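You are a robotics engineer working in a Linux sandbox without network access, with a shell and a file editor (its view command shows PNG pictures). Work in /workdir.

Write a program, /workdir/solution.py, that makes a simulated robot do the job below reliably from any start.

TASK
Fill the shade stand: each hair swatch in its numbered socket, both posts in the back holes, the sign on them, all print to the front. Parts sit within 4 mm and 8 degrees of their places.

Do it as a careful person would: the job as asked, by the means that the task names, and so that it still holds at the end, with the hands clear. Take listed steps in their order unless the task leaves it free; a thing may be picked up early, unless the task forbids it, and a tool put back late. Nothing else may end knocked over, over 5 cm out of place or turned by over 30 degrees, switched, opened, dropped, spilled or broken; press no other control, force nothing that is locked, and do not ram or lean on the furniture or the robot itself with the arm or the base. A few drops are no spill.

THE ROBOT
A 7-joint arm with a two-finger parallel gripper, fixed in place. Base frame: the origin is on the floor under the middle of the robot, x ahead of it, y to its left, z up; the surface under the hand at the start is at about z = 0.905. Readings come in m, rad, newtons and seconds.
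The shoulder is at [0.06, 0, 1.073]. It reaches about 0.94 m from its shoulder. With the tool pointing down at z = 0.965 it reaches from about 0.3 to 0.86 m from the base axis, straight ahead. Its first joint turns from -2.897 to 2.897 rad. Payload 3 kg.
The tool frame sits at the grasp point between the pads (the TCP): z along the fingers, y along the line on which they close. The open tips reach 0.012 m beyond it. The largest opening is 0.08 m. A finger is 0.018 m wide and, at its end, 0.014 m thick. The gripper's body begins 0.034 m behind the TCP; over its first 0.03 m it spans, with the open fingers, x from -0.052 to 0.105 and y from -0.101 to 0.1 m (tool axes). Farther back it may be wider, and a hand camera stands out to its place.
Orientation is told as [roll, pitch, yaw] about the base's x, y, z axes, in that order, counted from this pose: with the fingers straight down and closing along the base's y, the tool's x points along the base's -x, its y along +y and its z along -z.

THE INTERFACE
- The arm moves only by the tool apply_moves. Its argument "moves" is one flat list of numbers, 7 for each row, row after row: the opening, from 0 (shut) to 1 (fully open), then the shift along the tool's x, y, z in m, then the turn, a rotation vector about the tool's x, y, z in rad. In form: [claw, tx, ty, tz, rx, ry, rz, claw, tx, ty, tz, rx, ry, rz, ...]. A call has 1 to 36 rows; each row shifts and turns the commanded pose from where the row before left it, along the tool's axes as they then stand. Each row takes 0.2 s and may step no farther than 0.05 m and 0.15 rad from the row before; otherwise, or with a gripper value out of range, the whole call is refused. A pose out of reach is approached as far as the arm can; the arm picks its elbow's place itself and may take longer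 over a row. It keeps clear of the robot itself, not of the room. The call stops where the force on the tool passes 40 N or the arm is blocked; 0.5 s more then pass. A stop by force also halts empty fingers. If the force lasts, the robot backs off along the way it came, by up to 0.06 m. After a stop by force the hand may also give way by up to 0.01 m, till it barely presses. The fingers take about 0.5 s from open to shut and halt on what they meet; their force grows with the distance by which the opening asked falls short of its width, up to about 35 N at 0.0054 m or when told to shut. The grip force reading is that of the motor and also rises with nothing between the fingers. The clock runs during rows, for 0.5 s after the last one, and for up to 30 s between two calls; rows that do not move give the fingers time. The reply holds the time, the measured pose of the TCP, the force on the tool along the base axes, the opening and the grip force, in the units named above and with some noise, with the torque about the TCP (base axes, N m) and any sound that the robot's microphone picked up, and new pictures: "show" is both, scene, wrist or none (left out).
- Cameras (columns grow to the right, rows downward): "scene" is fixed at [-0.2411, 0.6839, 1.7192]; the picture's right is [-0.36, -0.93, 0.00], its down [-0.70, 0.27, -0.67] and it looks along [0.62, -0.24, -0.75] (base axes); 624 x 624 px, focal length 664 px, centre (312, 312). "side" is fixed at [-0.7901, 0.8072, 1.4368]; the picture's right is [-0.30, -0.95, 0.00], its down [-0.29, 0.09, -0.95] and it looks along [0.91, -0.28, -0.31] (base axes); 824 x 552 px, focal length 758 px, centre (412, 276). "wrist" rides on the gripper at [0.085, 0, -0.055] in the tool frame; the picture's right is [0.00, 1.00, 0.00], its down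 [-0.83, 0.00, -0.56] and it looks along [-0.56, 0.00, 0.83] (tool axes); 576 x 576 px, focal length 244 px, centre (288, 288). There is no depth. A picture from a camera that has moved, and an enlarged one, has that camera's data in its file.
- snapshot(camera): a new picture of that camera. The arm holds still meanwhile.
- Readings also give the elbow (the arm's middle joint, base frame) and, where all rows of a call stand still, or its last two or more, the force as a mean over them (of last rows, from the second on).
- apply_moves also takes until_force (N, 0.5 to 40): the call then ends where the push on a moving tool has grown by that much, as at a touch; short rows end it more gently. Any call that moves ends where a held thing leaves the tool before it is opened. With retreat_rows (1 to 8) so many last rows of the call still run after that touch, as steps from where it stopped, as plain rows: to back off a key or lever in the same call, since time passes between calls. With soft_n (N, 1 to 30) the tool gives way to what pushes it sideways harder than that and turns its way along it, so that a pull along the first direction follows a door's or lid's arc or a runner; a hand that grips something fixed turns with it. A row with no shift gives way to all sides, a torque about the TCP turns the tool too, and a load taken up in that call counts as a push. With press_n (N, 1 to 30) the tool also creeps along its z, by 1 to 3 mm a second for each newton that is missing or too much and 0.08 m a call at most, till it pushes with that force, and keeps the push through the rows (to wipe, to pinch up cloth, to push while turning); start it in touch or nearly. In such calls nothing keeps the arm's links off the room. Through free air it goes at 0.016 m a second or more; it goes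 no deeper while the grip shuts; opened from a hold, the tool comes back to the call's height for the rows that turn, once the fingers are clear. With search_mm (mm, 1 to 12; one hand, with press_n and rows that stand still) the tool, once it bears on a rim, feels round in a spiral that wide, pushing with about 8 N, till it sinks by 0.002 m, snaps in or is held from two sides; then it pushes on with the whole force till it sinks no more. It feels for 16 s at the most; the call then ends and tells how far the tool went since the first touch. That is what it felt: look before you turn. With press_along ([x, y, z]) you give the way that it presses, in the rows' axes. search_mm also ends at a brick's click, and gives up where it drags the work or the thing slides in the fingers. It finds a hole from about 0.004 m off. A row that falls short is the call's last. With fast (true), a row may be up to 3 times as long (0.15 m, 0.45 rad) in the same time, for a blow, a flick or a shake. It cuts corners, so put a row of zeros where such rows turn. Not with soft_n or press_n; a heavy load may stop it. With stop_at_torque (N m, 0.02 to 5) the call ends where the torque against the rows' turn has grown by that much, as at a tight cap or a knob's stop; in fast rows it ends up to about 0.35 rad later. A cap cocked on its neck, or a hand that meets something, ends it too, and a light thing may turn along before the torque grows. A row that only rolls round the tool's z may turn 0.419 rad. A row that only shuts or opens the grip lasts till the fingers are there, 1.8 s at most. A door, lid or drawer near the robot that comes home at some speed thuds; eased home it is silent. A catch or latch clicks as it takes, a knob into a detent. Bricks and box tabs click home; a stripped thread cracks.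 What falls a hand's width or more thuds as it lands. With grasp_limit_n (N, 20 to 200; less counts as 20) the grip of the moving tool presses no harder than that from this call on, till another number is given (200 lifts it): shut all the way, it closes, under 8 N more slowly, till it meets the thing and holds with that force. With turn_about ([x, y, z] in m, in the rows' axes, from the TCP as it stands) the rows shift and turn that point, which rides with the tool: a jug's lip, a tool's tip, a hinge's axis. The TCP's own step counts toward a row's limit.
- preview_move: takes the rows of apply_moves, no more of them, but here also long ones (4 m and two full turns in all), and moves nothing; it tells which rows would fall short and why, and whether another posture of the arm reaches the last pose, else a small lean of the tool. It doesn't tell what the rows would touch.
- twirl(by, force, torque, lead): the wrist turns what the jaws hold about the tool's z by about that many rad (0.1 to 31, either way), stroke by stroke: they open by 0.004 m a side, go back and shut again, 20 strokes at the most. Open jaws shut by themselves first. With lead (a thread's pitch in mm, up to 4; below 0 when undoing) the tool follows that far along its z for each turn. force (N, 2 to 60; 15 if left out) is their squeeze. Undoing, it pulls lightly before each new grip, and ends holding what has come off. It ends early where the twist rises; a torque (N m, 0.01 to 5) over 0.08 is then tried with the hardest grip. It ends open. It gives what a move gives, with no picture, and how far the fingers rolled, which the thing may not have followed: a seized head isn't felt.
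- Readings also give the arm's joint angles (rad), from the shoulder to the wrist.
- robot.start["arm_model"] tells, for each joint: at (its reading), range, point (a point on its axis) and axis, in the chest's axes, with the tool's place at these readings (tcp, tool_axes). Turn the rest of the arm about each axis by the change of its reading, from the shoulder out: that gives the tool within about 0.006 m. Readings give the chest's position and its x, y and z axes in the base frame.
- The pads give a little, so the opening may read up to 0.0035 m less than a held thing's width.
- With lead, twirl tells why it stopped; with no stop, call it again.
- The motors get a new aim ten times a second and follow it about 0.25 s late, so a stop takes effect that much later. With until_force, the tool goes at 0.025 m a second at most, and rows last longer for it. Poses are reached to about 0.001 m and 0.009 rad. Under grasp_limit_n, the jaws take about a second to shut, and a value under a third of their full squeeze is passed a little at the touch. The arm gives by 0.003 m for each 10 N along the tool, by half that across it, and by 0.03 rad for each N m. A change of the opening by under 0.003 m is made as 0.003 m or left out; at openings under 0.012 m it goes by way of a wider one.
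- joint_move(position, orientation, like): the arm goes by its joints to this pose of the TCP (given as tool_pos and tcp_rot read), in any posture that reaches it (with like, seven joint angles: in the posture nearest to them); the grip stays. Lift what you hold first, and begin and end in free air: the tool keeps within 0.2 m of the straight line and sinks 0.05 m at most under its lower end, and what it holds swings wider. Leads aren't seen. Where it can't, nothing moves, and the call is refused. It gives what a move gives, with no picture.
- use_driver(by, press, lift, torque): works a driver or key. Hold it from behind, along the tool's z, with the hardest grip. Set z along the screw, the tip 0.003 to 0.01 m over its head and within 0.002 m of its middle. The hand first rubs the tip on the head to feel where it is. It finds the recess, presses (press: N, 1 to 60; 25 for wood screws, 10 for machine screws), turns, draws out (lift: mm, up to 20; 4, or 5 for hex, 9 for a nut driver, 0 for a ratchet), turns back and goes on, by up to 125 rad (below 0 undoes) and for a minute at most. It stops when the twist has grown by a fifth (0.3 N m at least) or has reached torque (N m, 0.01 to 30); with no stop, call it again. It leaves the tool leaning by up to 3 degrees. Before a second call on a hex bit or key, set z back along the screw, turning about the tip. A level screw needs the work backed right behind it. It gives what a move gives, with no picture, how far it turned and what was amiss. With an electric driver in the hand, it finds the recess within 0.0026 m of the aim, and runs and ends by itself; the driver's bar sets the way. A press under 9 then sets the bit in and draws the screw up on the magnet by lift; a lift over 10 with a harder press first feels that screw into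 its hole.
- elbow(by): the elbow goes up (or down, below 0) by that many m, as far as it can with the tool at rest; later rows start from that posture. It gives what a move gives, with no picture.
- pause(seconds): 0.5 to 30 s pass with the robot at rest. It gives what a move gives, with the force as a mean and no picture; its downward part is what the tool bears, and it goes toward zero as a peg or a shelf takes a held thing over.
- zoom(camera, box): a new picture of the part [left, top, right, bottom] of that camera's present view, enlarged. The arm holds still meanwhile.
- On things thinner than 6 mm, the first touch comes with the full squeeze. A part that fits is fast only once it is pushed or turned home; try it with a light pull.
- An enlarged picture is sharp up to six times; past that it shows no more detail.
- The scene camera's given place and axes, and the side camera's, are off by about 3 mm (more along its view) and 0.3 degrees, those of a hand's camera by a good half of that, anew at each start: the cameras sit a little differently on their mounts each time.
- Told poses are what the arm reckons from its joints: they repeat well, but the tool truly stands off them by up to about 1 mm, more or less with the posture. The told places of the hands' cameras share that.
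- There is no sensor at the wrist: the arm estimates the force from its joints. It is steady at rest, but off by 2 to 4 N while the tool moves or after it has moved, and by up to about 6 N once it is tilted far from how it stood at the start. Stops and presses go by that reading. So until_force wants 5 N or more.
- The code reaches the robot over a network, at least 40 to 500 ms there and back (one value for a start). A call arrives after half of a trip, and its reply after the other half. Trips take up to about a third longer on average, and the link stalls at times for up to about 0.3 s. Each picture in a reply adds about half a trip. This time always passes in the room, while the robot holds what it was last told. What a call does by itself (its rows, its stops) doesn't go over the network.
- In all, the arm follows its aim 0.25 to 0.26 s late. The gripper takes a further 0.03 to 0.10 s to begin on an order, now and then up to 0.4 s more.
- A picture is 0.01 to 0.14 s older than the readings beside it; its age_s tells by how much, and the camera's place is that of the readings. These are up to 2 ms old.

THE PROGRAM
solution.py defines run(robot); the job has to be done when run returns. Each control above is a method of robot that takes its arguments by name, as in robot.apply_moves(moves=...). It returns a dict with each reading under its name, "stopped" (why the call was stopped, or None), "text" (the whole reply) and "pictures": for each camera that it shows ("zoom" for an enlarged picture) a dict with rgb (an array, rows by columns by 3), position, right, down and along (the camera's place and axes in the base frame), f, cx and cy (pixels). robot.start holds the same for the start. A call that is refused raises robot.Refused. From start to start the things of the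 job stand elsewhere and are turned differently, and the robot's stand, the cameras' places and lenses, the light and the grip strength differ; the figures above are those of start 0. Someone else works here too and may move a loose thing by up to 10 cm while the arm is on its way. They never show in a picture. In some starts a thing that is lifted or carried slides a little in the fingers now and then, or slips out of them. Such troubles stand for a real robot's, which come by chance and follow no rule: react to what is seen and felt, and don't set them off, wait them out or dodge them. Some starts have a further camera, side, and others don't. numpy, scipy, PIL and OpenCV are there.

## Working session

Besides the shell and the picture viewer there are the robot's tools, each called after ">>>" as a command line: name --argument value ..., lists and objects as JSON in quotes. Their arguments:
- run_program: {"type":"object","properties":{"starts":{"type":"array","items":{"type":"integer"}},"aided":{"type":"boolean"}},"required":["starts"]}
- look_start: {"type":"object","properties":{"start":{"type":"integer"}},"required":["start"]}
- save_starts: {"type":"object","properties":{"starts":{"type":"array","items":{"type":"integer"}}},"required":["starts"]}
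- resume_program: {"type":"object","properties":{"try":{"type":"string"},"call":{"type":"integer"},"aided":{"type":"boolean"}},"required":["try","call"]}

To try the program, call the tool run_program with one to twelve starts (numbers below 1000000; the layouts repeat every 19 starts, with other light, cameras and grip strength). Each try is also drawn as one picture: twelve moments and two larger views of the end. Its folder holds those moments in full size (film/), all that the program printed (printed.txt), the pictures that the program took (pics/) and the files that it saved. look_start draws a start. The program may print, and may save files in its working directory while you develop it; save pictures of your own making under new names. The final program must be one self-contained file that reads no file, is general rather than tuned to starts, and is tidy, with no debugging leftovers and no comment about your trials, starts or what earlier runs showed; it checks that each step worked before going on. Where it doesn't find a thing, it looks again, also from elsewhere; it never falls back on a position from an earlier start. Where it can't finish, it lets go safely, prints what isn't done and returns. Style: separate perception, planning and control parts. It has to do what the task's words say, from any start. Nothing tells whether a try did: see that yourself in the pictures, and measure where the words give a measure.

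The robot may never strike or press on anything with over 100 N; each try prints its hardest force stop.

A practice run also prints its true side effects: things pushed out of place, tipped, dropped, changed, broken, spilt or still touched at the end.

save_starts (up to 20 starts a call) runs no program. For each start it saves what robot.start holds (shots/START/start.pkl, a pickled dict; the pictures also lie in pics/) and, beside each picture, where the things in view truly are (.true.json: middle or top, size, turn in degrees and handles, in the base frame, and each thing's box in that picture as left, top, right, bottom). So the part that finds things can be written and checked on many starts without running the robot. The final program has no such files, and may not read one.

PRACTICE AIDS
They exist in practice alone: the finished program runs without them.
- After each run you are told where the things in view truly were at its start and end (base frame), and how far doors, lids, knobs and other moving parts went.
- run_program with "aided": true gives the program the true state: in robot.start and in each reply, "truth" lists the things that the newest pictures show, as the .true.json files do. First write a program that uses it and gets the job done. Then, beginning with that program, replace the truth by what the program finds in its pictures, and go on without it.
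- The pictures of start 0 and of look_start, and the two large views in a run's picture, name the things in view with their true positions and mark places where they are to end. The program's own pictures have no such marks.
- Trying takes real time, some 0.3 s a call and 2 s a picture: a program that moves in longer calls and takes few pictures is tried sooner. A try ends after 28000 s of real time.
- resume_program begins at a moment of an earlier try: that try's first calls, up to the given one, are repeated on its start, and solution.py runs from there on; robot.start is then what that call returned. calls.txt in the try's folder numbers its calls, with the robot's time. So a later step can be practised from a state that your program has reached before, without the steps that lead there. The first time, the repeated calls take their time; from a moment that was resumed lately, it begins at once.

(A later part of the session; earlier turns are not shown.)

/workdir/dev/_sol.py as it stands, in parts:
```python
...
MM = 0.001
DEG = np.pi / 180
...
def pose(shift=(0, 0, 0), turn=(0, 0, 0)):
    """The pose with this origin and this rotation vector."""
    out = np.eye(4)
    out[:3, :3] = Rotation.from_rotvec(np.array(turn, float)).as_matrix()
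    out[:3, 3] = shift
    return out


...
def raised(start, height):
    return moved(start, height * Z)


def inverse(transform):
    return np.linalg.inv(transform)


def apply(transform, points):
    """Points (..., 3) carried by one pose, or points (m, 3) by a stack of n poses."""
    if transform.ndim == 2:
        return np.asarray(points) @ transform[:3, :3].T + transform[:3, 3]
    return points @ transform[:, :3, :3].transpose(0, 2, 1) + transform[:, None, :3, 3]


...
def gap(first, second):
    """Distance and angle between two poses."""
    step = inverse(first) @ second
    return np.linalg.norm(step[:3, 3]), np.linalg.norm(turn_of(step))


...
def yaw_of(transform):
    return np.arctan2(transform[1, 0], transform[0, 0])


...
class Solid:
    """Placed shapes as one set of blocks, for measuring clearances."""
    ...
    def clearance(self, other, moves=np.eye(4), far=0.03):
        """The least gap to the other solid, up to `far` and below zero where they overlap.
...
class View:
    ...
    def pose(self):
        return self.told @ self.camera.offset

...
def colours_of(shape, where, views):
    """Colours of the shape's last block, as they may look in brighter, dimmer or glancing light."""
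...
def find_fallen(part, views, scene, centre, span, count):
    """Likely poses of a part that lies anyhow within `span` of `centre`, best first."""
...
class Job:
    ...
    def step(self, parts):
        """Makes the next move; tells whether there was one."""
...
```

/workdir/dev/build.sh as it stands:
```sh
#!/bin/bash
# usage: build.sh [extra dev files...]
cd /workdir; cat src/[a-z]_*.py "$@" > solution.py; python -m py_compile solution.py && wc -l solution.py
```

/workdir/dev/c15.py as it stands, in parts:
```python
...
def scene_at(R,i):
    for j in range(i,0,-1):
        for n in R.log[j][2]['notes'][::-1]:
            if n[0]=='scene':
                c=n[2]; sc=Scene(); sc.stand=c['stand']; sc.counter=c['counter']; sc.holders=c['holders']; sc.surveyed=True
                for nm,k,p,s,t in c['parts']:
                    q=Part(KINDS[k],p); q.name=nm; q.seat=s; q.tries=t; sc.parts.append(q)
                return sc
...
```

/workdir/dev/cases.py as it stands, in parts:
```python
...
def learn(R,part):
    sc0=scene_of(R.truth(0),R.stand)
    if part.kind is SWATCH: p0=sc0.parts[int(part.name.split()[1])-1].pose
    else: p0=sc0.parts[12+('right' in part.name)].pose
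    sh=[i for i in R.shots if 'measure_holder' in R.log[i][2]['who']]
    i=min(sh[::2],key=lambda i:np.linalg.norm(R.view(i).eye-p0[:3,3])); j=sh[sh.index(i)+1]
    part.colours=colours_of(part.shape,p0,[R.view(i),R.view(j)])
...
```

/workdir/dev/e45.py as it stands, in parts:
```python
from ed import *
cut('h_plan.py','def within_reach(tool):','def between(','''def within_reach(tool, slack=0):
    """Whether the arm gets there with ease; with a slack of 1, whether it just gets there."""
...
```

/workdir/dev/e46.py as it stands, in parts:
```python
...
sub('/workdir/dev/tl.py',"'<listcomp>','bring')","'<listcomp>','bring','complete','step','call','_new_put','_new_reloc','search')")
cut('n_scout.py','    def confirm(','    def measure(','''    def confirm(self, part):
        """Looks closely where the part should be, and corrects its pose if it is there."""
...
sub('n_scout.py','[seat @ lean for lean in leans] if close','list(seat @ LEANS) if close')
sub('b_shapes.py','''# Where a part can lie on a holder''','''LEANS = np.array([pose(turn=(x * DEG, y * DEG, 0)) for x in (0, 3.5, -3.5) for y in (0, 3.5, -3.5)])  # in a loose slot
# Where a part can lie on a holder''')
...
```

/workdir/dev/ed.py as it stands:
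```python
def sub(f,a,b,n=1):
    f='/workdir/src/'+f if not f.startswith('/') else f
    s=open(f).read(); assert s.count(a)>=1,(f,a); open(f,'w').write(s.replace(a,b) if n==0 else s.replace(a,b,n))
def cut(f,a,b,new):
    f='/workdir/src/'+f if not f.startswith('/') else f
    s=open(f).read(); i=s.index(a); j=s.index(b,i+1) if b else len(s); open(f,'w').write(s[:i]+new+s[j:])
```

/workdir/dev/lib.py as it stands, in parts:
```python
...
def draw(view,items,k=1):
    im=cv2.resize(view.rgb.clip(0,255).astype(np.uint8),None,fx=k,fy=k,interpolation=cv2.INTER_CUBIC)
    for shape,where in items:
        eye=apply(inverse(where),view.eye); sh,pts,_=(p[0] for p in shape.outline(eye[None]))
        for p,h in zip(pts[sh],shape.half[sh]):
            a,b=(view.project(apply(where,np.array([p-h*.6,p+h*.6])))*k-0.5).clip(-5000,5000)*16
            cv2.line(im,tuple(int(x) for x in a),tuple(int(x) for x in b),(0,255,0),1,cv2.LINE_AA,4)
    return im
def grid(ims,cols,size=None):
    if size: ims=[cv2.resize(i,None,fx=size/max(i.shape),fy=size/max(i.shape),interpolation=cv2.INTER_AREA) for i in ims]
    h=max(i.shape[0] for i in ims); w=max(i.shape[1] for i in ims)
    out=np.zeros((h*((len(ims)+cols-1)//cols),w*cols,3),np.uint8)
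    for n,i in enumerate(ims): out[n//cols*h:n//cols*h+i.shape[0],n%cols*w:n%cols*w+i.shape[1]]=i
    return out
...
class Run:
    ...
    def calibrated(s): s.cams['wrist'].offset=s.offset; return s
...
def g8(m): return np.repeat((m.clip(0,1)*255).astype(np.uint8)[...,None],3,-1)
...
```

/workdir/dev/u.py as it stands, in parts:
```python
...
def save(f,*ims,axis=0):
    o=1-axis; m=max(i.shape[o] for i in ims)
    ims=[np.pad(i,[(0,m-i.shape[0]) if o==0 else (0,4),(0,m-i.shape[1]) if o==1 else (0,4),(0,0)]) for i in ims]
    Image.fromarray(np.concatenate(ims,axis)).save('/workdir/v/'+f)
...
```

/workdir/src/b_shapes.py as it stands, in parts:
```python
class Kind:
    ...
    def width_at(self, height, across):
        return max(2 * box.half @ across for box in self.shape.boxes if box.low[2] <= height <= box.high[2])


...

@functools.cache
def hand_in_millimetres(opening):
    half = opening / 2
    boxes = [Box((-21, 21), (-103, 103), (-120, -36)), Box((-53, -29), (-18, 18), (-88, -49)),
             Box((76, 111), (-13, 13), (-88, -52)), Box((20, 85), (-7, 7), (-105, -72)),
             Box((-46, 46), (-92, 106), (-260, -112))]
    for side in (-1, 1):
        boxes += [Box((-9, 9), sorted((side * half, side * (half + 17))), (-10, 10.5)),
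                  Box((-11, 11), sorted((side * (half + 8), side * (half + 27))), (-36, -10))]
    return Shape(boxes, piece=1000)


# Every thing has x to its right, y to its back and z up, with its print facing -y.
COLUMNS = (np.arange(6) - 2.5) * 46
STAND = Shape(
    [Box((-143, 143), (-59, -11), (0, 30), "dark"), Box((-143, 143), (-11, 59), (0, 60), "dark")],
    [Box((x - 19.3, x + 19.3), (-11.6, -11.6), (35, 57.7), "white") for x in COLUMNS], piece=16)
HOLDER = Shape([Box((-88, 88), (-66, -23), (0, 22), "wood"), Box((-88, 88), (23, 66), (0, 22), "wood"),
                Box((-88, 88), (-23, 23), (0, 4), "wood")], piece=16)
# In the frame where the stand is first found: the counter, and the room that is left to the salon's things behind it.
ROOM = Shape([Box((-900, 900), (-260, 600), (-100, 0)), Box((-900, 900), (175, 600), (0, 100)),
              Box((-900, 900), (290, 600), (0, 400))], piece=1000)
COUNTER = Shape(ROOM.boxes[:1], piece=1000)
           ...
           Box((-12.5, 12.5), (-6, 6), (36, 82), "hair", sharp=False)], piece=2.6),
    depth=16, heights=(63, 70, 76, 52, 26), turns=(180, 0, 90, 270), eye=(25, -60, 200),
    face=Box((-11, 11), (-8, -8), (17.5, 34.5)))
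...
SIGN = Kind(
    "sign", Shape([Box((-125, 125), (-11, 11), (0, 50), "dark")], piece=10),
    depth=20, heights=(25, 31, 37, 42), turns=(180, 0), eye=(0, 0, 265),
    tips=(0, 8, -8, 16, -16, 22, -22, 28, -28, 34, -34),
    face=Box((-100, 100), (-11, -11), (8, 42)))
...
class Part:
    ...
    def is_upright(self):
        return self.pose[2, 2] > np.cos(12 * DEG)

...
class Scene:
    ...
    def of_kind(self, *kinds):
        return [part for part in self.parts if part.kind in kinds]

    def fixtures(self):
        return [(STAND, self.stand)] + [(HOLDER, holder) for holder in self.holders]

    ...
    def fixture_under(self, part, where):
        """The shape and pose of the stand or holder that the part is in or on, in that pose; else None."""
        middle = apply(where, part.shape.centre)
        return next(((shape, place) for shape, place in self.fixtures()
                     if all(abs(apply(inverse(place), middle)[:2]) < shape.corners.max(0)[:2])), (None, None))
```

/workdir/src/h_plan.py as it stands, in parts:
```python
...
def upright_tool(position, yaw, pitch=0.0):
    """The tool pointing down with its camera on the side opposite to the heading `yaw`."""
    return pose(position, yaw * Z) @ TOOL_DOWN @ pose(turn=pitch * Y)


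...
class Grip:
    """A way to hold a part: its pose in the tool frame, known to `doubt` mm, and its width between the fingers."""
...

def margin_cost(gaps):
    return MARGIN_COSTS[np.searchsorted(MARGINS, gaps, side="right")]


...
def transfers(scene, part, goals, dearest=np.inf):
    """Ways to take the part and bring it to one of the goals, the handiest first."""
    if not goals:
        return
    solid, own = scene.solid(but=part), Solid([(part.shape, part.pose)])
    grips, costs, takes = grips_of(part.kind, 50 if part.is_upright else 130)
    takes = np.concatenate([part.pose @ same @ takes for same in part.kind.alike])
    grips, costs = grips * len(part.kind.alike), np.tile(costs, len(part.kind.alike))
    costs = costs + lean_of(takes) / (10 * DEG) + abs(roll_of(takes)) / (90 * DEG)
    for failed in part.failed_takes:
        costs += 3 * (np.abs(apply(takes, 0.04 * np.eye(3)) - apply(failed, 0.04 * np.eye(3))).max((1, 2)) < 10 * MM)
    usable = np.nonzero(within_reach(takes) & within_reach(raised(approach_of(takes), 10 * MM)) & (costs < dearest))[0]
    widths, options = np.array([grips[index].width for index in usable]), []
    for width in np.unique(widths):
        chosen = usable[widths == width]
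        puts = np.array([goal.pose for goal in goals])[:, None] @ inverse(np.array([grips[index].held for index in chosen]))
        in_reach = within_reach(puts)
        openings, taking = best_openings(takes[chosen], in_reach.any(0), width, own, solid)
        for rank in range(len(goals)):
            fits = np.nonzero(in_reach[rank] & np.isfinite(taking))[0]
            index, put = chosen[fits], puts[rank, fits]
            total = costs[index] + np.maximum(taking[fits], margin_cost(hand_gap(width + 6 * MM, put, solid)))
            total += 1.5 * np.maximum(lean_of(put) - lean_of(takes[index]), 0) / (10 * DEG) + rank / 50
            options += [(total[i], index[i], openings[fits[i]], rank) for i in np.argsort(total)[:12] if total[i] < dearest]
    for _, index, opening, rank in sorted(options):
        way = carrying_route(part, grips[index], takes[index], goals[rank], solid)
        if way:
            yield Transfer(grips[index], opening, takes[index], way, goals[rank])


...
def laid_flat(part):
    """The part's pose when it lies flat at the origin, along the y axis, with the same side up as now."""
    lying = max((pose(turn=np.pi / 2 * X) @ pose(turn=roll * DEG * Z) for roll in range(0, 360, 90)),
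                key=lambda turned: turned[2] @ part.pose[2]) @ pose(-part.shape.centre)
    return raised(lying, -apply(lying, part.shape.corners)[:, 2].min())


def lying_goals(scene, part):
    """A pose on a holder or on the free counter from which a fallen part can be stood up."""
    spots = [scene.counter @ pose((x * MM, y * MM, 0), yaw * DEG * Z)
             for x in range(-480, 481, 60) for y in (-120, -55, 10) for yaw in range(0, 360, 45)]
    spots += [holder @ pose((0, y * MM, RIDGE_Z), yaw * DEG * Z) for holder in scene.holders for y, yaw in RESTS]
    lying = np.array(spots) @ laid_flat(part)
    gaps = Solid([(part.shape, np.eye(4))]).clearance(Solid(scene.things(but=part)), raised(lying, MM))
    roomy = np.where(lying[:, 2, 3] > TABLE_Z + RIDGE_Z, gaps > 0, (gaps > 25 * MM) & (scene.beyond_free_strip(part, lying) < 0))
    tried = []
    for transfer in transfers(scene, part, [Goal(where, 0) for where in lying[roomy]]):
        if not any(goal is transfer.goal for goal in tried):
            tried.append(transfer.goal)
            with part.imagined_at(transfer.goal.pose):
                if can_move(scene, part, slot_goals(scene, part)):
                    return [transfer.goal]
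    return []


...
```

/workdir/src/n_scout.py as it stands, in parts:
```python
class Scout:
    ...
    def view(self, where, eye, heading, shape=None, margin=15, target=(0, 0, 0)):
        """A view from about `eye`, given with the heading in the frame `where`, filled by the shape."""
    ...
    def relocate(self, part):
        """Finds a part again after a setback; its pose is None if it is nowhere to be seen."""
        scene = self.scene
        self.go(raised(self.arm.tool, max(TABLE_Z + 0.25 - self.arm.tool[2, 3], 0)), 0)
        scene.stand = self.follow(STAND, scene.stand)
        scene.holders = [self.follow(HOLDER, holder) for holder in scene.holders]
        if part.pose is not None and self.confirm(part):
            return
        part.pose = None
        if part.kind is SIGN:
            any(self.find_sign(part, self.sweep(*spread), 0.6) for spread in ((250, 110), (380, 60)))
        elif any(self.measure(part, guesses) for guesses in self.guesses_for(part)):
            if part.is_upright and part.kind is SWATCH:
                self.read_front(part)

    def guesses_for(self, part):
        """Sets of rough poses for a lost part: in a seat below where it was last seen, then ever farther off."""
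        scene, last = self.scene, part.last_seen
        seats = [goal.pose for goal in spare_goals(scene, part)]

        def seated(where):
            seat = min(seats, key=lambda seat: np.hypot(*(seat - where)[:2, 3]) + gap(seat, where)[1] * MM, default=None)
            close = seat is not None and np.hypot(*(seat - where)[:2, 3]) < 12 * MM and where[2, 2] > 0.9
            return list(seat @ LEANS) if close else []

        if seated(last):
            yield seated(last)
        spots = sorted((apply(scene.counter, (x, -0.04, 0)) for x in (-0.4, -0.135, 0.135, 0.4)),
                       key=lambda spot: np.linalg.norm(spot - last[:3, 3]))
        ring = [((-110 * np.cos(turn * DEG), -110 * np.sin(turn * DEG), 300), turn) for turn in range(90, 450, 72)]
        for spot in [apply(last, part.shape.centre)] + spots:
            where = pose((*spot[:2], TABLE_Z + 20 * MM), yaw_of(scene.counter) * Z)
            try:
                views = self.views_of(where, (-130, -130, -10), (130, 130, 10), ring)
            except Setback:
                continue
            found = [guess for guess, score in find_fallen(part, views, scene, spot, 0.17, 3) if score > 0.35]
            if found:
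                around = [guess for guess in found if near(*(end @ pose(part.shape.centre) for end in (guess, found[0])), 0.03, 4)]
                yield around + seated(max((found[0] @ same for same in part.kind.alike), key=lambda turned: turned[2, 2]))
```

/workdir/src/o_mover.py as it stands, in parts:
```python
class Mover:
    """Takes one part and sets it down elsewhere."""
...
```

```bash
cd /workdir/dev; python - <<'EOF'
from ed import *
sub('b_shapes.py','return self.pose[2, 2] > np.cos(12 * DEG)','return bool(self.pose[2, 2] > np.cos(12 * DEG))')
EOF
cat > mv.py <<'EOF'
"""mv.py RUN name...: when things moved"""
from lib import *
R=Run(sys.argv[1]); last={}
for i,l in enumerate(R.log):
    for t in l[2].get('truth',[]):
        if any(w in t['name'] for w in sys.argv[2:]):
            c=np.array(t['centre']); key=t['name']; old=last.setdefault(key,[])
            if not any(np.linalg.norm(c-o[0])<0.0025 and abs(o[1]-t['tilt'])<3 for o in old[-3:]):
                old.append((c,t['tilt'])); print(i,key,(apply(inverse(R.stand),c)/MM).round(),t['yaw'],t['tilt'],'/'.join(l[2]['who'][2:6]))
EOF
python mv.py 017_start12 teal | head -8; sleep 1; python mv.py 017_start4 holder brown purple; sleep 1; python tl.py 017_start4 508 537 | cut -c1-170;  sleep 1; python tl.py 017_start4 610 618 | cut -c1-170; sleep 1; python tl.py 017_start4 682 716 | grep -v measure | cut -c1-170
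```

```text
0 teal hair swatch [283.  -5.  47.] -28.0 0 
428 teal hair swatch [340.  12.  35.] 168.0 100 bring/_new_put
429 teal hair swatch [352.  15.  31.] 145.0 119 bring/_new_put
652 teal hair swatch [351.  15. 161.] 144.0 119 bring/_new_put/put/move
653 teal hair swatch [-193.  -90.  152.] -61.0 99 bring/_new_put/put/move
654 teal hair swatch [-480. -120.  148.] -47.0 90 bring/_new_put/put/move
655 teal hair swatch [-479. -118.   14.] 61.0 90 bring/_new_put/put/move
677 teal hair swatch [-479. -117.  189.] -42.0 90 bring/_new_put/put/move
0 brown hair swatch [-289. -131.   47.] -46.0 0 
0 purple hair swatch [-245. -131.   47.] -46.0 0 
26 wooden swatch holder [-311.  -85.   11.] -46.0 0 view/<genexpr>/go/follow
32 wooden swatch holder [260. -55.  11.] -46.0 0 view/<genexpr>/go/follow
179 brown hair swatch [-239.  -80.   14.] 56.0 94 bring/_new_put
      fit glance [-0.  -0.2  0.1] [-0.  0.  0.] 0.8 at [69.  11.9 44.1]
509 drag/confirm/measure/views_of/view/go 14  [-319.7  -24.4  147.9] lean 0 w 27.9 F 1 
510 drag/confirm/measure/views_of/view zoom
512 drag/confirm/measure/views_of/view/go 6  [-239.3 -115.2  150.1] lean 0 w 27.9 F 2 
513 drag/confirm/measure/views_of/view zoom
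515 drag/confirm/measure/views_of/view/go 5  [-160.   -14.7  169.6] lean 12 w 27.9 F 2 
516 drag/confirm/measure/views_of/view zoom
518 drag/confirm/measure/views_of/view/go 5  [-240.    25.3  149.5] lean 0 w 27.9 F 1 
519 drag/confirm/measure/views_of/view zoom
520 drag/set_opening 1  [-239.7   25.3  149.6] lean 0 w 0.0 F 1 
522 drag/go 10  [-242.5  -74.1   77.4] lean 30 w 0.0 F 3 
523 drag 12 {'until_force': 6} [-242.5  -74.8   37.2] lean 30 w 0.0 F 2 stopped in row 12: the force on the tool changed by as much as was asked; the commanded pose now l
524 drag/press_down 36 {'press_n': 7} [-444.2  -75.1   26.3] lean 30 w 0.0 F 1 
525 drag 4  [-443.8  -75.5   66.9] lean 30 w 0.0 F 1 
527 drag/confirm/measure/views_of/view/go 14  [-437.7  -65.2  141.6] lean 0 w 0.0 F 1 
528 drag/confirm/measure/views_of/view zoom
530 drag/confirm/measure/views_of/view/go 8  [-443.3 -115.2  143.2] lean 0 w 0.0 F 1 
531 drag/confirm/measure/views_of/view zoom
533 drag/confirm/measure/views_of/view/go 6  [-363.4  -23.9  141. ] lean 0 w 0.0 F 2 
534 drag/confirm/measure/views_of/view zoom
536 drag/confirm/measure/views_of/view/go 8  [-383.     0.6  142.6] lean 0 w 0.0 F 3 
537 drag/confirm/measure/views_of/view zoom
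610 confirm/measure/views_of/view zoom
612 approach/go 12  [-418.7   -6.5   58.9] lean 11 w 69.1 F 1 
613 glance_at/glance snapshot
      fit glance [-0.2 -0.  -0.1] [-0.  -0.  -0.1] 1.0 at [-402.   -75.5   10.9]
614 take 9 {'until_force': 9} [-418.6   -6.6   17.2] lean 11 w 69.1 F 1 
615 take/set_opening 1  [-418.7   -6.6   17.6] lean 11 w 23.5 F 1 
616 put/move 7  [-418.8   -6.9   81.7] lean 11 w 0.0 F 1 stopped in row 7: the held thing left the tool; the commanded pose is now the measured one
617 put_aside/back_off/set_opening 1  [-418.8   -6.9   81.7] lean 11 w 40.5 F 1 
618 put_aside/back_off 5  [-418.9   -7.   123.6] lean 11 w 40.5 F 2 
683 approach/go 20  [-437.2  -59.8   59.2] lean 4 w 40.5 F 3 
684 glance_at/glance snapshot
      fit glance [-0.   0.3  0.4] [0.  0.  0.1] 1.0 at [-378.   -81.9   17.1]
685 take 9 {'until_force': 9} [-435.3  -57.5   15.9] lean 4 w 40.5 F 2 
686 take 1 {'until_force': 9} [-436.4  -56.7   16. ] lean 4 w 40.5 F 2 
687 take/set_opening 1  [-436.3  -56.8   16.2] lean 5 w 23.3 F 2 
688 put/move 6  [-436.   -56.9   71.9] lean 5 w 23.3 F 2 
689 put/move 24  [-480.3 -141.9   72.4] lean 5 w 23.3 F 2 
690 put/move 15 {'until_force': 7} [-480.9 -142.4   16.2] lean 5 w 23.3 F 3 
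691 put/move 1 {'until_force': 7} [-480.4 -142.8   16. ] lean 5 w 23.3 F 2 
692 put/release/back_off/set_opening 1  [-480.  -142.7   14.7] lean 5 w 49.3 F 2 
693 put/release/back_off 5  [-479.5 -142.4   56.5] lean 5 w 49.3 F 2 
707 approach/go 36  [-481.  -132.5  120. ] lean 50 w 49.3 F 2 
708 approach/go 2  [-481.5 -131.6   59.6] lean 50 w 49.3 F 2 
709 glance_at/glance snapshot
      fit glance [ 0.1 -0.4  1.2] [ 0. -0.  0.] 1.0 at [-480.3  -81.    10.4]
710 take 9 {'until_force': 9} [-480.  -133.2   18.2] lean 50 w 49.3 F 3 
711 take 1 {'until_force': 9} [-479.2 -132.4   16.7] lean 50 w 49.3 F 3 
712 take 1 {'until_force': 9} [-480.8 -133.3   17.9] lean 49 w 49.3 F 2 
713 take/set_opening 1  [-480.8 -133.2   17.9] lean 50 w 21.0 F 2 
715 put_aside/back_off/set_opening 1  [-479.8 -133.2  113.6] lean 50 w 40.7 F 1 
716 put_aside/back_off 5  [-479.6 -133.2  155.5] lean 49 w 40.7 F 1 Traceback (most recent call last):
  File "/workdir/dev/mv.py", line 9, in <module>
    old.append((c,t['tilt'])); print(i,key,(apply(inverse(R.stand),c)/MM).round(),t['yaw'],t['tilt'],'/'.join(l[2]['who'][2:6]))
                  ~^^^^^^^^
KeyError: 'tilt'
```

```bash
cd /workdir/dev; sed -i "s/t\['tilt'\]/t.get('tilt',0)/g" mv.py; python mv.py 017_start4 holder "purple hair" | head -20; cat > c16.py <<'EOF'
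from c15 import *
from cases import learn
R=Run('017_start4').calibrated(); sc=scene_at(R,851); part=[p for p in sc.parts if p.name=='swatch 8'][0]
import cases
sh=[i for i in R.shots if 'measure_holder' in R.log[i][2]['who']]
i=min(sh[::2],key=lambda i:np.linalg.norm(R.view(i).eye-part.pose[:3,3])); j=sh[sh.index(i)+1]
part.colours=colours_of(part.shape,part.pose,[R.view(i),R.view(j)]); part.pose=None
S_=[i for i in R.shots if 856<i<955]; print([(i,R.log[i][2]['who'][4:7]) for i in S_])
V=[R.view(i) for i in S_ if 'guesses_for' in R.log[i][2]['who']][:5]
F=find_fallen(part,V,sc,apply(sc.stand,(0.114,-0.041,0.02)),0.17,3)
for p,s in F: print(round(s,2),(apply(inverse(sc.stand)@p,part.shape.centre)/MM).round())
save('a.png',grid([draw(v,[(part.shape,F[0][0])]) for v in V]+[g8(v.maps['hair']) for v in V],5,330))
EOF
python c16.py
```

```text
0 purple hair swatch [-245. -131.   47.] -46.0 0 
26 wooden swatch holder [-311.  -85.   11.] -46.0 0 view/<genexpr>/go/follow
32 wooden swatch holder [260. -55.  11.] -46.0 0 view/<genexpr>/go/follow
334 purple hair swatch [-225. -102.   17.] 29.0 85 bring/_new_put
335 purple hair swatch [-225. -107.   16.] -58.0 86 bring/_new_put
524 purple hair swatch [-215. -102.   16.] -53.0 83 drag/press_down/send/call
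524 wooden swatch holder [-304.  -81.   11.] -48.0 0 drag/press_down/send/call
[(858, ['relocate', 'follow', 'views_of']), (861, ['relocate', 'follow', 'views_of']), (864, ['relocate', 'follow', 'views_of']), (867, ['relocate', 'follow', 'views_of']), (871, ['relocate', 'follow', 'views_of']), (874, ['relocate', 'follow', 'views_of']), (877, ['relocate', '<genexpr>', 'guesses_for']), (880, ['relocate', '<genexpr>', 'guesses_for']), (883, ['relocate', '<genexpr>', 'guesses_for']), (886, ['relocate', '<genexpr>', 'guesses_for']), (889, ['relocate', '<genexpr>', 'guesses_for']), (892, ['relocate', '<genexpr>', 'guesses_for']), (895, ['relocate', '<genexpr>', 'guesses_for']), (898, ['relocate', '<genexpr>', 'guesses_for']), (901, ['relocate', '<genexpr>', 'guesses_for']), (904, ['relocate', '<genexpr>', 'guesses_for']), (907, ['relocate', '<genexpr>', 'guesses_for']), (910, ['relocate', '<genexpr>', 'guesses_for']), (913, ['relocate', '<genexpr>', 'guesses_for']), (916, ['relocate', '<genexpr>', 'guesses_for']), (920, ['relocate', '<genexpr>', 'guesses_for']), (923, ['relocate', '<genexpr>', 'guesses_for']), (926, ['relocate', '<genexpr>', 'guesses_for']), (929, ['relocate', '<genexpr>', 'guesses_for']), (932, ['relocate', '<genexpr>', 'guesses_for']), (935, ['relocate', '<genexpr>', 'guesses_for']), (939, ['relocate', '<genexpr>', 'guesses_for']), (943, ['relocate', '<genexpr>', 'guesses_for']), (946, ['relocate', '<genexpr>', 'guesses_for']), (950, ['relocate', '<genexpr>', 'guesses_for']), (954, ['relocate', '<genexpr>', 'guesses_for'])]
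0.32 [ 44. -78.  15.]
0.23 [  9. -75.  12.]
0.2 [ 45. -73.  27.]
```

View /workdir/v/a.png

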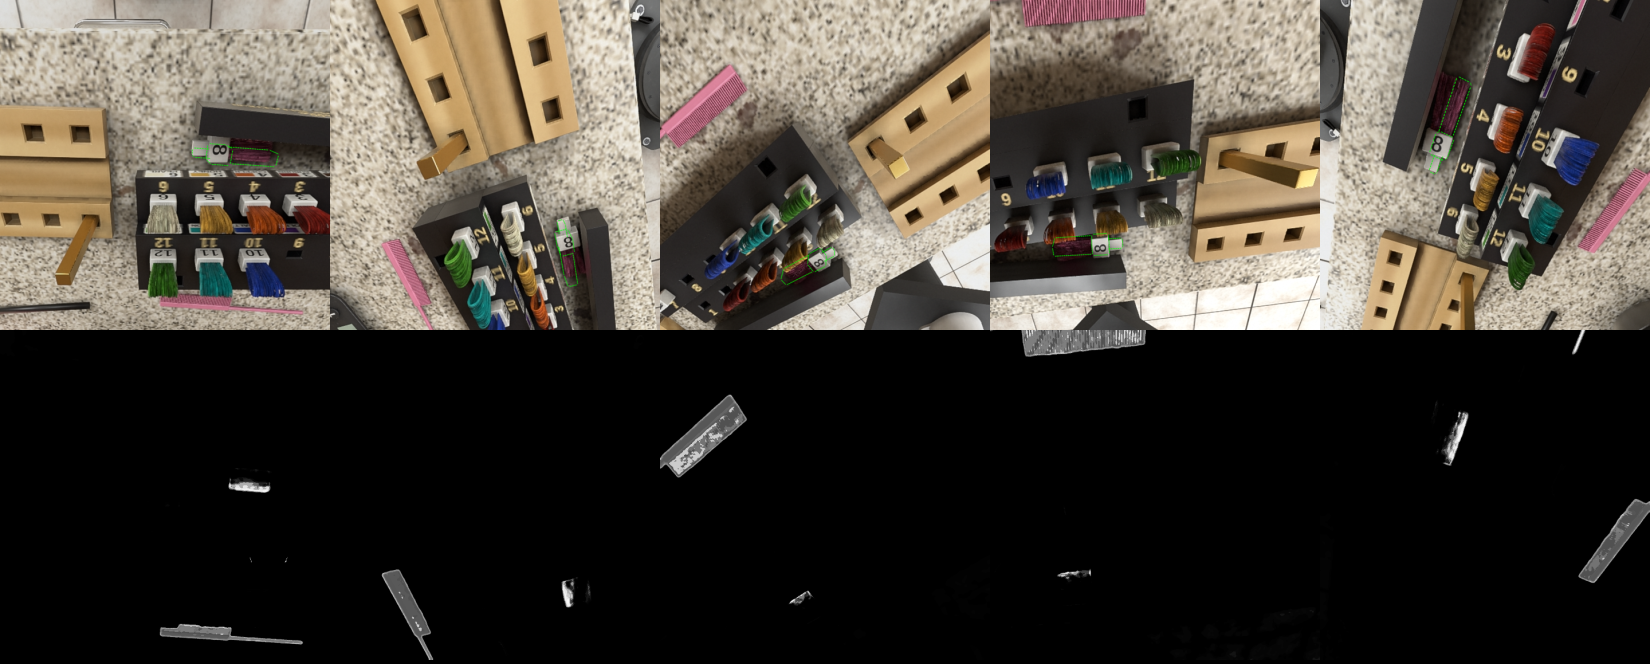

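```bash
cd /workdir/dev; cat > e47.py <<'EOF'
from ed import *
sub('n_scout.py','if score > 0.35]','if score > 0.2]')
sub('b_shapes.py','heights=(63, 70, 76, 52, 26)','heights=(63, 70, 76, 52, 31)')
cut('h_plan.py','@functools.cache\ndef grips_of','def margin_cost','''@functools.cache
def grips_of(kind, upright):
    """All grips for a standing or a fallen part, with their costs and the tool's poses on the part."""
    grips, costs, takes = [], [], []
    steepest = 50 if upright else 130
    for (rank, height), turn, pitch, aside, tip in itertools.product(
            enumerate(kind.heights), kind.turns, np.arange(-steepest, steepest + 1, 5) * DEG,
            (0, 4, -4, 6.5, -6.5, 8.5, -8.5, 11, -11), kind.tips):
        bite = 10.5 * abs(np.sin(pitch)) + 9 * abs(np.cos(pitch)) - abs(aside)  # of the pads, past its middle
        if bite >= 1:
            sideways = abs(np.sin(turn)) > 0.5
            width = kind.width_at(height, X if sideways else Y)
            tool = upright_tool(apply(pose(turn=turn * Z), (aside * MM, 0, height)), turn, pitch)
            edge = pose(-np.sign(tip) * width / 2 * Y)  # the closing fingers tip the part over this edge
            grips.append(Grip(inverse(tool), width))
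            liking = rank + 6 * sideways + 3 * (turn == 0) if upright else abs(height - kind.balance) / (15 * MM)
            costs.append(liking + abs(aside) / 2 + 3 * max(5 - bite, 0))
            takes.append(edge @ pose(turn=tip * X) @ inverse(edge) @ tool)
    return grips, np.array(costs), np.array(takes)


''')
sub('h_plan.py','grips_of(part.kind, 50 if part.is_upright else 130)','grips_of(part.kind, part.is_upright)')
sub('h_plan.py','abs(height - kind.balance) / (15 * MM)','abs(height - kind.shape.centre[2]) / (15 * MM)')
sub('h_plan.py','''    lying = np.array(spots) @ laid_flat(part)
''','''    spots.sort(key=lambda spot: gap(spot, part.pose)[0] - 4 * min((inverse(scene.counter) @ spot)[1, 3], -55 * MM))
    lying = np.array(spots) @ laid_flat(part)
''')
EOF
python e47.py; (timeout 560 python c9.py 0 7 8 11 12 13 15 16 18 20 > c9a.txt 2>&1 &) ; sleep 3; timeout 500 python c9.py 23 24 27 30 31 37 39 9 > c9b.txt 2>&1; cat c9a.txt c9b.txt
```

```text
0 swatch 3 3 True [z52 a4 w25 o35 lean32/40 gap7/8 d16] [z70 a0 w12 o36 lean0/0 gap13/13 d16]
7 swatch 3 1 True [z70 a0 w12 o36 lean2/0 gap28/14 d16]
8 swatch 4 1 True [z70 a0 w12 o36 lean2/0 gap12/14 d16]
11 swatch 5 1 True [z52 a9 w25 o49 lean49/45 gap1/5 d16] [z70 a0 w12 o36 lean0/0 gap30/14 d16]
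12 swatch 8 15 True post sign DRAG[  -0. -150.] lean15 [z31 a6 w26 o50 lean5/5 gap3/3 d0] [z63 a0 w25 o59 lean45/45 gap7/27 d16] [z76 a0 w25 o49 lean25/25 gap30/1 d16]
13 swatch 2 15 True 3 4 6 7 9 10 12 post* 5 11 DRAG[-77.  21.] lean0 [z31 a7 w26 o50 lean5/5 gap4/5 d0] [z52 a4 w25 o49 lean45/45 gap8/16 d16] [z70 a4 w12 o36 lean15/15 gap23/4 d16]
15 swatch 4 27 True 6 9 12 post* 5 11 post* 8 1* 7* [z31 a4 w26 o36 lean44/45 gap2/1 d16] [z70 a0 w12 o36 lean0/0 gap12/12 d16]
16 swatch 6 9 True 7 9 10 post* 5 11 post* 8 [z31 a0 w26 o50 lean19/0 gap6/4 d0] [z52 a7 w25 o49 lean40/50 gap5/20 d16] [z70 a0 w12 o36 lean0/0 gap30/12 d16]
18 swatch 11 5 True post* 8 DRAG[169.  15.] lean30 [z52 a9 w12 o36 lean40/50 gap3/6 d16] [z63 a0 w12 o36 lean0/0 gap30/15 d16]
20 swatch 6 18 True 7 9 post* 8 DRAG[ 65. -46.] lean0 post* 10 [z31 a7 w26 o50 lean5/5 gap3/3 d0] [z52 a9 w25 o49 lean45/45 gap3/16 d16] post* 5 11 post* [z70 a0 w12 o36 lean0/0 gap30/12 d16]
9 swatch 10 41 True post* 8 11 12 5 sign* DRAG[-23. -19.] lean0 [z52 a9 w25 o49 lean45/45 gap3/16 d16] post* [z63 a0 w12 o36 lean0/0 gap24/17 d16]
23 swatch 8 4 True [z31 a8 w26 o32 lean29/25 gap3/3 d0] [z63 a0 w25 o59 lean45/45 gap7/27 d16] [z63 a0 w12 o36 lean0/0 gap17/15 d16]
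24 swatch 6 9 True 7 9 10 post* 5 11 post* 8 [z70 a8 w25 o31 lean1/5 gap2/5 d0] [z52 a7 w25 o49 lean40/50 gap5/22 d16] [z70 a0 w12 o36 lean5/5 gap30/9 d16]
27 swatch 5 46 True sign* DRAG[ 58. -69.] lean30 post* 8 [z31 a7 w16 o40 lean10/10 gap8/8 d0] [z52 a9 w12 o36 lean40/50 gap3/6 d16] post* [z70 a0 w12 o36 lean0/0 gap30/12 d16]
30 swatch 4 14 True 7 9 post* 8 DRAG[-21. -56.] lean15 post* 5 11 [z31 a6 w26 o50 lean20/20 gap2/1 d0] [z52 a9 w25 o49 lean40/50 gap3/6 d16] [z70 a0 w12 o36 lean0/0 gap30/13 d16]
31 swatch 6 10 True 7 9 10 post* 5 11 post* 8 [z52 a0 w25 o49 lean3/0 gap4/3 d0] [z52 a4 w25 o49 lean45/45 gap8/16 d16] [z70 a0 w12 o36 lean0/0 gap17/12 d16]
37 swatch 6 9 True 7 9 10 post* 5 11 post* 8 [z63 a0 w12 o68 lean42/50 gap12/17 d16] [z70 a0 w12 o36 lean0/0 gap30/12 d16]
39 swatch 8 1 True [z70 a0 w12 o28 lean1/0 gap8/15 d16]
```

```bash
cd /workdir/dev; cat > disturb.py <<'EOF'


# ---- faked disturbances ----
_rng2 = np.random.default_rng(); _N = [0]
_events = dict(zip(_rng2.choice(np.arange(1, 17), 4, replace=False).tolist(), ['stand', 'holder', 'sign', 'holder']))
_next2 = next_move
def next_move(scene, parts):
    _N[0] += 1; what = _events.get(_N[0])
    if what:
        for _ in range(200):
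            a = _rng2.uniform(0, 6.28); r = _rng2.uniform(0.01, 0.1); step = pose((r * np.cos(a), r * np.sin(a), 0), _rng2.normal() * 0.15 * Z)
            k = int(_rng2.integers(2)); sign = scene.of_kind(SIGN)[0]
            shape, old = (STAND, scene.stand) if what == 'stand' else (HOLDER, scene.holders[k]) if what == 'holder' else (SIGN.shape, sign.pose)
            new = old @ step
            others = [t for t in scene.fixtures() + [(SIGN.shape, sign.pose)] if t[1] is not old]
            if Solid([(shape, new)]).clearance(Solid(others)) > 5 * MM: break
        for p in scene.parts:
            if p.pose is not None and (p is sign if what == 'sign' else scene.fixture_under(p, p.pose)[1] is old): p.pose = p.last_seen = new @ inverse(old) @ p.pose
        if what == 'stand': scene.stand = new
        if what == 'holder': scene.holders[k] = new
        print(len(_REC.log), 'MOVED', what, k, (step[:2, 3] / MM).round(), round(yaw_of(step) / DEG))
    return _next2(scene, parts)
_take = Mover.take
def _new_take(self, part, transfer):
    grip = _take(self, part, transfer)
    if _rng2.random() < 0.3:
        d = _rng2.uniform(2, 14) * MM; tool = self.arm.tool
        grip.held = inverse(tool) @ raised(tool @ grip.held, d); print(len(_REC.log), 'SLID', part.name, round(d / MM, 1))
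    return grip
Mover.take = _new_take
EOF
./build.sh dev/hook.py dev/trace.py dev/disturb.py
```

```text
2044 solution.py
```

>>> run_program --starts '[0,6]' --aided true

```text
start 0: the program ran to its end; ended at 302 s after 174 calls; force stops 0; side effects: none; picture: runs/018_start0/film.png
truly, at the start (base frame, m): black hair swatch middle [0.605, 0.218, 0.952], turned -45.0 degrees; brown hair swatch middle [0.186, 0.662, 0.952], turned -31.0 degrees; red hair swatch middle [0.637, 0.313, 0.952], turned -45.0 degrees; orange hair swatch middle [0.194, 0.762, 0.952], turned -31.0 degrees; gold hair swatch middle [0.11, 0.707, 0.952], turned -31.0 degrees; cream hair swatch middle [0.574, 0.249, 0.952], turned -45.0 degrees; grey hair swatch middle [0.232, 0.74, 0.952], turned -31.0 degrees; pink hair swatch middle [0.636, 0.187, 0.952], turned -45.0 degrees; purple hair swatch middle [0.224, 0.64, 0.952], turned -31.0 degrees; blue hair swatch middle [0.543, 0.28, 0.952], turned -45.0 degrees; teal hair swatch middle [0.668, 0.282, 0.952], turned -45.0 degrees; green hair swatch middle [0.148, 0.685, 0.952], turned -31.0 degrees; gold sign post middle [0.156, 0.785, 0.972], turned -31.0 degrees; gold sign post middle [0.7, 0.251, 0.972], turned -45.0 degrees; black shade sign middle [0.319, 0.477, 0.93], turned -40.0 degrees; wooden swatch holder middle [0.621, 0.266, 0.916], turned -45.0 degrees
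truly, at the end (base frame, m): black hair swatch middle [0.339, 0.573, 0.96], turned -45.0 degrees; brown hair swatch middle [0.371, 0.54, 0.96], turned -45.0 degrees; red hair swatch middle [0.637, 0.313, 0.952], turned -45.0 degrees; orange hair swatch middle [0.194, 0.762, 0.952], turned -31.0 degrees; gold hair swatch middle [0.11, 0.707, 0.952], turned -31.0 degrees; cream hair swatch middle [0.574, 0.249, 0.952], turned -45.0 degrees; grey hair swatch middle [0.232, 0.74, 0.952], turned -31.0 degrees; pink hair swatch middle [0.636, 0.187, 0.952], turned -45.0 degrees; purple hair swatch middle [0.224, 0.64, 0.952], turned -31.0 degrees; blue hair swatch middle [0.543, 0.28, 0.952], turned -45.0 degrees; teal hair swatch middle [0.668, 0.282, 0.952], turned -45.0 degrees; green hair swatch middle [0.148, 0.685, 0.952], turned -31.0 degrees; gold sign post middle [0.156, 0.785, 0.972], turned -31.0 degrees; gold sign post middle [0.7, 0.251, 0.972], turned -45.0 degrees; black shade sign middle [0.319, 0.477, 0.93], turned -40.0 degrees; black tint brush middle [0.774, 0.385, 0.908], turned -41.0 degrees
m is in reach; looking again.
Search for swatch 8: no place to look from is in reach.
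swatch 8: no place to look from is in reach; looking again.
Search for swatch 8: no place to look from is in reach.
swatch 8: no place to look from is in reach; looking again.
Search for swatch 8: no place to look from is in reach.
Inspection: no place to look from is in reach.
left post: no place to look from is in reach; looking again.
Search for left post: no place to look from is in reach.
left post: no place to look from is in reach; looking again.
Search for left post: no place to look from is in reach.
left post: no place to look from is in reach; looking again.
Search for left post: no place to look from is in reach.
left post: no place to look from is in reach; looking again.
Search for left post: no place to look from is in reach.
left post: no place to look from is in reach; looking again.
Search for left post: no place to look from is in reach.
left post: no place to look from is in reach; looking again.
Search for left post: no place to look from is in reach.
left post: no place to look from is in reach; looking again.
Search for left post: no place to look from is in reach.
right post: no place to look from is in reach; looking again.
Search for right post: no place to look from is in reach.
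right post: no place to look from is in reach; looking again.
Search for right post: no place to look from is in reach.
right post: no place to look from is in reach; looking again.
Search for right post: no place to look from is in reach.
right post: no place to look from is in reach; looking again.
Search for right post: no place to look from is in reach.
right post: no place to look from is in reach; looking again.
Search for right post: no place to look from is in reach.
right post: no place to look from is in reach; looking again.
Search for right post: no place to look from is in reach.
right post: no place to look from is in reach; looking again.
Search for right post: no place to look from is in reach.
Inspection: no place to look from is in reach.
Not done: swatch 3 is not in its place; swatch 4 is not in its place; swatch 5 is not in its place; swatch 6 is not in its place; swatch 7 is not in its place; swatch 8 is not in its place; swatch 9 is not in its place; swatch 10 is not in its place; swatch 11 is not in its place; swatch 12 is not in its place; left post is not in its place; right post is not in its place; sign is not in its place.
cpu 115.7 calls 176

start 6: the program ran to its end; ended at 8321 s after 5092 calls; force stops 0; side effects: none; picture: runs/018_start6/film.png
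truly, at the start (base frame, m): black hair swatch middle [0.602, 0.052, 0.952], turned -16.0 degrees; brown hair swatch middle [0.138, 0.451, 0.952], turned -37.0 degrees; red hair swatch middle [0.584, 0.15, 0.952], turned -16.0 degrees; orange hair swatch middle [0.158, 0.549, 0.952], turned -37.0 degrees; gold hair swatch middle [0.068, 0.505, 0.952], turned -37.0 degrees; cream hair swatch middle [0.559, 0.064, 0.952], turned -16.0 degrees; grey hair swatch middle [0.193, 0.523, 0.952], turned -37.0 degrees; pink hair swatch middle [0.644, 0.04, 0.952], turned -16.0 degrees; purple hair swatch middle [0.173, 0.425, 0.952], turned -37.0 degrees; blue hair swatch middle [0.517, 0.076, 0.952], turned -16.0 degrees; teal hair swatch middle [0.626, 0.138, 0.952], turned -16.0 degrees; green hair swatch middle [0.103, 0.478, 0.952], turned -37.0 degrees; gold sign post middle [0.123, 0.576, 0.972], turned -37.0 degrees; gold sign post middle [0.668, 0.126, 0.972], turned -16.0 degrees; black shade sign middle [0.345, 0.224, 0.93], turned -34.0 degrees; wooden swatch holder middle [0.593, 0.101, 0.916], turned -16.0 degrees
truly, at the end (base frame, m): black hair swatch middle [0.303, 0.396, 0.96], turned -45.0 degrees; brown hair swatch middle [0.336, 0.363, 0.96], turned -45.0 degrees; red hair swatch middle [0.369, 0.33, 0.96], turned -45.0 degrees; orange hair swatch middle [0.401, 0.298, 0.96], turned -45.0 degrees; gold hair swatch middle [0.434, 0.265, 0.96], turned -45.0 degrees; cream hair swatch middle [0.466, 0.233, 0.96], turned -44.0 degrees; grey hair swatch middle [0.337, 0.429, 0.99], turned -46.0 degrees; pink hair swatch middle [0.194, 0.525, 0.952], turned -39.0 degrees; purple hair swatch middle [0.401, 0.363, 0.99], turned -45.0 degrees; blue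 hair swatch middle [0.434, 0.331, 0.99], turned -45.0 degrees; teal hair swatch middle [0.467, 0.298, 0.99], turned -45.0 degrees; green hair swatch middle [0.499, 0.266, 0.99], turned -45.0 degrees; gold sign post middle [0.372, 0.443, 1.003], turned -45.0 degrees; gold sign post middle [0.514, 0.302, 1.003], turned -45.0 degrees; black shade sign middle [0.443, 0.372, 1.071], turned -45.0 degrees; wooden swatch holder middle [0.593, 0.101, 0.916], turned -16.0 degrees
truly, parts that move: first purple clip jaw turns from 0 (shut) to 28 (open) degrees: -0 at the start, -0 to -0 on the way, -0 at the end; color scale tare button slides from 0 (shut) to 2 (open) mm: -0 at the start, -0 to -0 on the way, -0 at the end; color mixer head turns from 0 (shut) to 62 (open) degrees: -0 at the start, -0 to -0 on the way, -0 at the end; second purple clip jaw turns from 0 (shut) to 28 (open) degrees: -0 at the start, -0 to -0 on the way, -0 at the end; color mixer start button slides from 0 (shut) to 3 (open) mm: -0 at the start, -0 to -0 on the way, -0 at the end
  1247 1298 found swatch 8 [-283.  -20.   47.] tilt 0 true [-284.  -20.   47.] 0
   1320 1457 found swatch 1 [-115.  -35.   56.] tilt 0 true [-116.  -34.   55.] 0
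   1472 1679 found swatch 2 lost true [-69. -35.  55.] 0
   1694 1855 found swatch 3 [-23. -35.  56.] tilt 0 true [-22. -35.  55.] 0
   1870 2066 found swatch 7 lost true [-115.   13.   85.] 0
   2082 2190 found swatch 9 [-23.  11.  89.] tilt 4 true [-23.  11.  85.] 0
   2205 2382 found swatch 4 lost true [ 23. -35.  55.] 0
   2397 2576 found swatch 5 lost true [ 70. -35.  55.] 0
   2592 2700 found swatch 6 [114. -35.  56.] tilt 1 true [115. -35.  55.] 0
   2715 2906 found swatch 10 lost true [23. 12. 85.] 0
   2923 3060 found swatch 11 [69. 12. 85.] tilt 2 true [70. 12. 85.] 0
   3075 3250 found swatch 12 lost true [115.  12.  85.] 0
   3250 3442 found swatch 2 lost true [-69. -35.  55.] 0
   3442 3573 found swatch 4 [ 23. -35.  56.] tilt 1 true [ 23. -35.  55.] 0
   3573 3723 found swatch 5 lost true [ 70. -35.  55.] 0
   3723 3911 found swatch 7 lost true [-115.   13.   85.] 0
   3911 4059 found swatch 10 [22. 12. 85.] tilt 1 true [23. 12. 85.] 0
   4059 4226 found swatch 12 lost true [115.  12.  85.] 0
   4226 swatch 1 home 0s
swatch 1: the fingers met something; looking again.
   4236 4295 found swatch 1 [-115.  -35.   56.] tilt 0 true [-116.  -34.   55.] 0
   4295 swatch 1 home 0s
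swatch 1: the fingers met something; looking again.
   4304 4344 found swatch 1 [-115.  -35.   56.] tilt 0 true [-116.  -34.   55.] 0
   4344 swatch 9 home 0s
swatch 9: it is not where it was; looking again.
   4359 4424 found swatch 9 [-23.  12.  86.] tilt 0 true [-23.  11.  85.] 0
   4424 swatch 10 home 0s
swatch 10: it is not where it was; looking again.
   4439 4503 found swatch 10 [23. 12. 85.] tilt 0 true [23. 12. 85.] 0
   4503 swatch 11 home 0s
swatch 11: it is not where it was; looking again.
   4518 4585 found swatch 11 [69. 12. 86.] tilt 0 true [70. 12. 85.] 0
   4591 4669 found swatch 2 [-69. -35.  55.] tilt 0 true [-69. -35.  55.] 0
   4669 4792 found swatch 5 lost true [ 70. -35.  55.] 0
   4792 4869 found swatch 7 [-114.   12.   86.] tilt 1 true [-115.   13.   85.] 0
   4869 4948 found swatch 12 [115.  12.  85.] tilt 0 true [115.  12.  85.] 0
4981 SLID right post 6.8
sign: it is not where it was; looking again.
   5015 5058 found sign [  36. -127.   25.] tilt 0 true [  36. -127.   25.] 0
   5058 sign home 0s
Not done: swatch 5 is not in its place; swatch 8 is not in its place.
cpu 2087.1 calls 5094
```

```bash
cd /workdir/dev; head -14 ../runs/018_start0/printed.txt | cut -c1-200; echo ----; head -50 ../runs/018_start6/printed.txt | cut -c1-200
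```

```text
80 MOVED holder 1 [-28. -59.] -15
swatch 2: it is not where it was; looking again.
   95 134 found swatch 2 [-286.  -80.   47.] tilt 0 true [-287.  -80.   47.] 0
134 MOVED sign 1 [-61.   0.] -6
   134 swatch 2 home 0s
157 MOVED holder 0 [22. 80.] -6
swatch 3: it is not where it was; looking again.
Search for swatch 3: no place to look from is in reach.
swatch 3: no place to look from is in reach; looking again.
Search for swatch 3: no place to look from is in reach.
swatch 3: no place to look from is in reach; looking again.
Search for swatch 3: no place to look from is in reach.
swatch 3: no place to look from is in reach; looking again.
Search for swatch 3: no place to look from is in reach.
----
67 SLID swatch 1 6.3
132 SLID swatch 3 11.0
165 SLID swatch 4 13.5
217 MOVED sign 0 [ 22. -12.] 0
266 MOVED holder 1 [-36. -73.] -8
288 MOVED holder 1 [-43. -13.] 3
swatch 12: it is not where it was; looking again.
   305 346 found swatch 12 [-315. -118.   47.] tilt 0 true [-315. -118.   47.] 0
   346 swatch 12 home 0s
401 SLID swatch 5 6.9
434 SLID swatch 11 6.8
483 MOVED stand 0 [-21.  49.] 3
swatch 8: something is not where it should be; looking again.
   514 566 found swatch 8 [-281.  -23.   47.] tilt 0 true [-281.  -23.   47.] 0
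   566 swatch 8 home 0s
574 SLID swatch 8 11.6
swatch 8: something is not where it should be; looking again.
   601 653 found swatch 8 [-270. -113.   47.] tilt 0 true [-271. -113.   47.] 0
   653 swatch 8 home 0s
swatch 8: something is not where it should be; looking again.
   677 728 found swatch 8 [-283.  -23.   47.] tilt 0 true [-283.  -23.   47.] 0
   728 swatch 8 home 0s
swatch 8: something is not where it should be; looking again.
   754 807 found swatch 8 [-282.  -23.   47.] tilt 0 true [-283.  -23.   47.] 0
   807 swatch 8 home 0s
817 SLID swatch 8 11.2
swatch 8: something is not where it should be; looking again.
   844 898 found swatch 8 [-283.  -22.   47.] tilt 0 true [-283.  -22.   47.] 0
   898 swatch 8 home 0s
906 SLID swatch 8 12.2
swatch 8: something is not where it should be; looking again.
   933 983 found swatch 8 [-282.  -22.   47.] tilt 0 true [-283.  -22.   47.] 0
   983 swatch 8 home 0s
swatch 8: something is not where it should be; looking again.
   1009 1061 found swatch 8 [-284.  -20.   47.] tilt 0 true [-284.  -20.   47.] 0
   1061 swatch 8 home 0s
swatch 8: something is not where it should be; looking again.
   1084 1135 found swatch 8 [-284.  -20.   47.] tilt 0 true [-284.  -20.   47.] 0
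   1135 swatch 8 home 0s
swatch 8: something is not where it should be; looking again.
   1160 1211 found swatch 8 [-283.  -20.   47.] tilt 0 true [-283.  -19.   47.] 0
   1211 swatch 8 home 0s
swatch 8: something is not where it should be; looking again.
   1247 1298 found swatch 8 [-283.  -20.   47.] tilt 0 true [-284.  -20.   47.] 0
   1320 1457 found swatch 1 [-115.  -35.   56.] tilt 0 true [-116.  -34.   55.] 0
   1472 1679 found swatch 2 lost true [-69. -35.  55.] 0
   1694 1855 found swatch 3 [-23. -35.  56.] tilt 0 true [-22. -35.  55.] 0
   1870 2066 found swatch 7 lost true [-115.   13.   85.] 0
   2082 2190 found swatch 9 [-23.  11.  89.] tilt 4 true [-23.  11.  85.] 0
   2205 2382 found swatch 4 lost true [ 23. -35.  55.] 0
```

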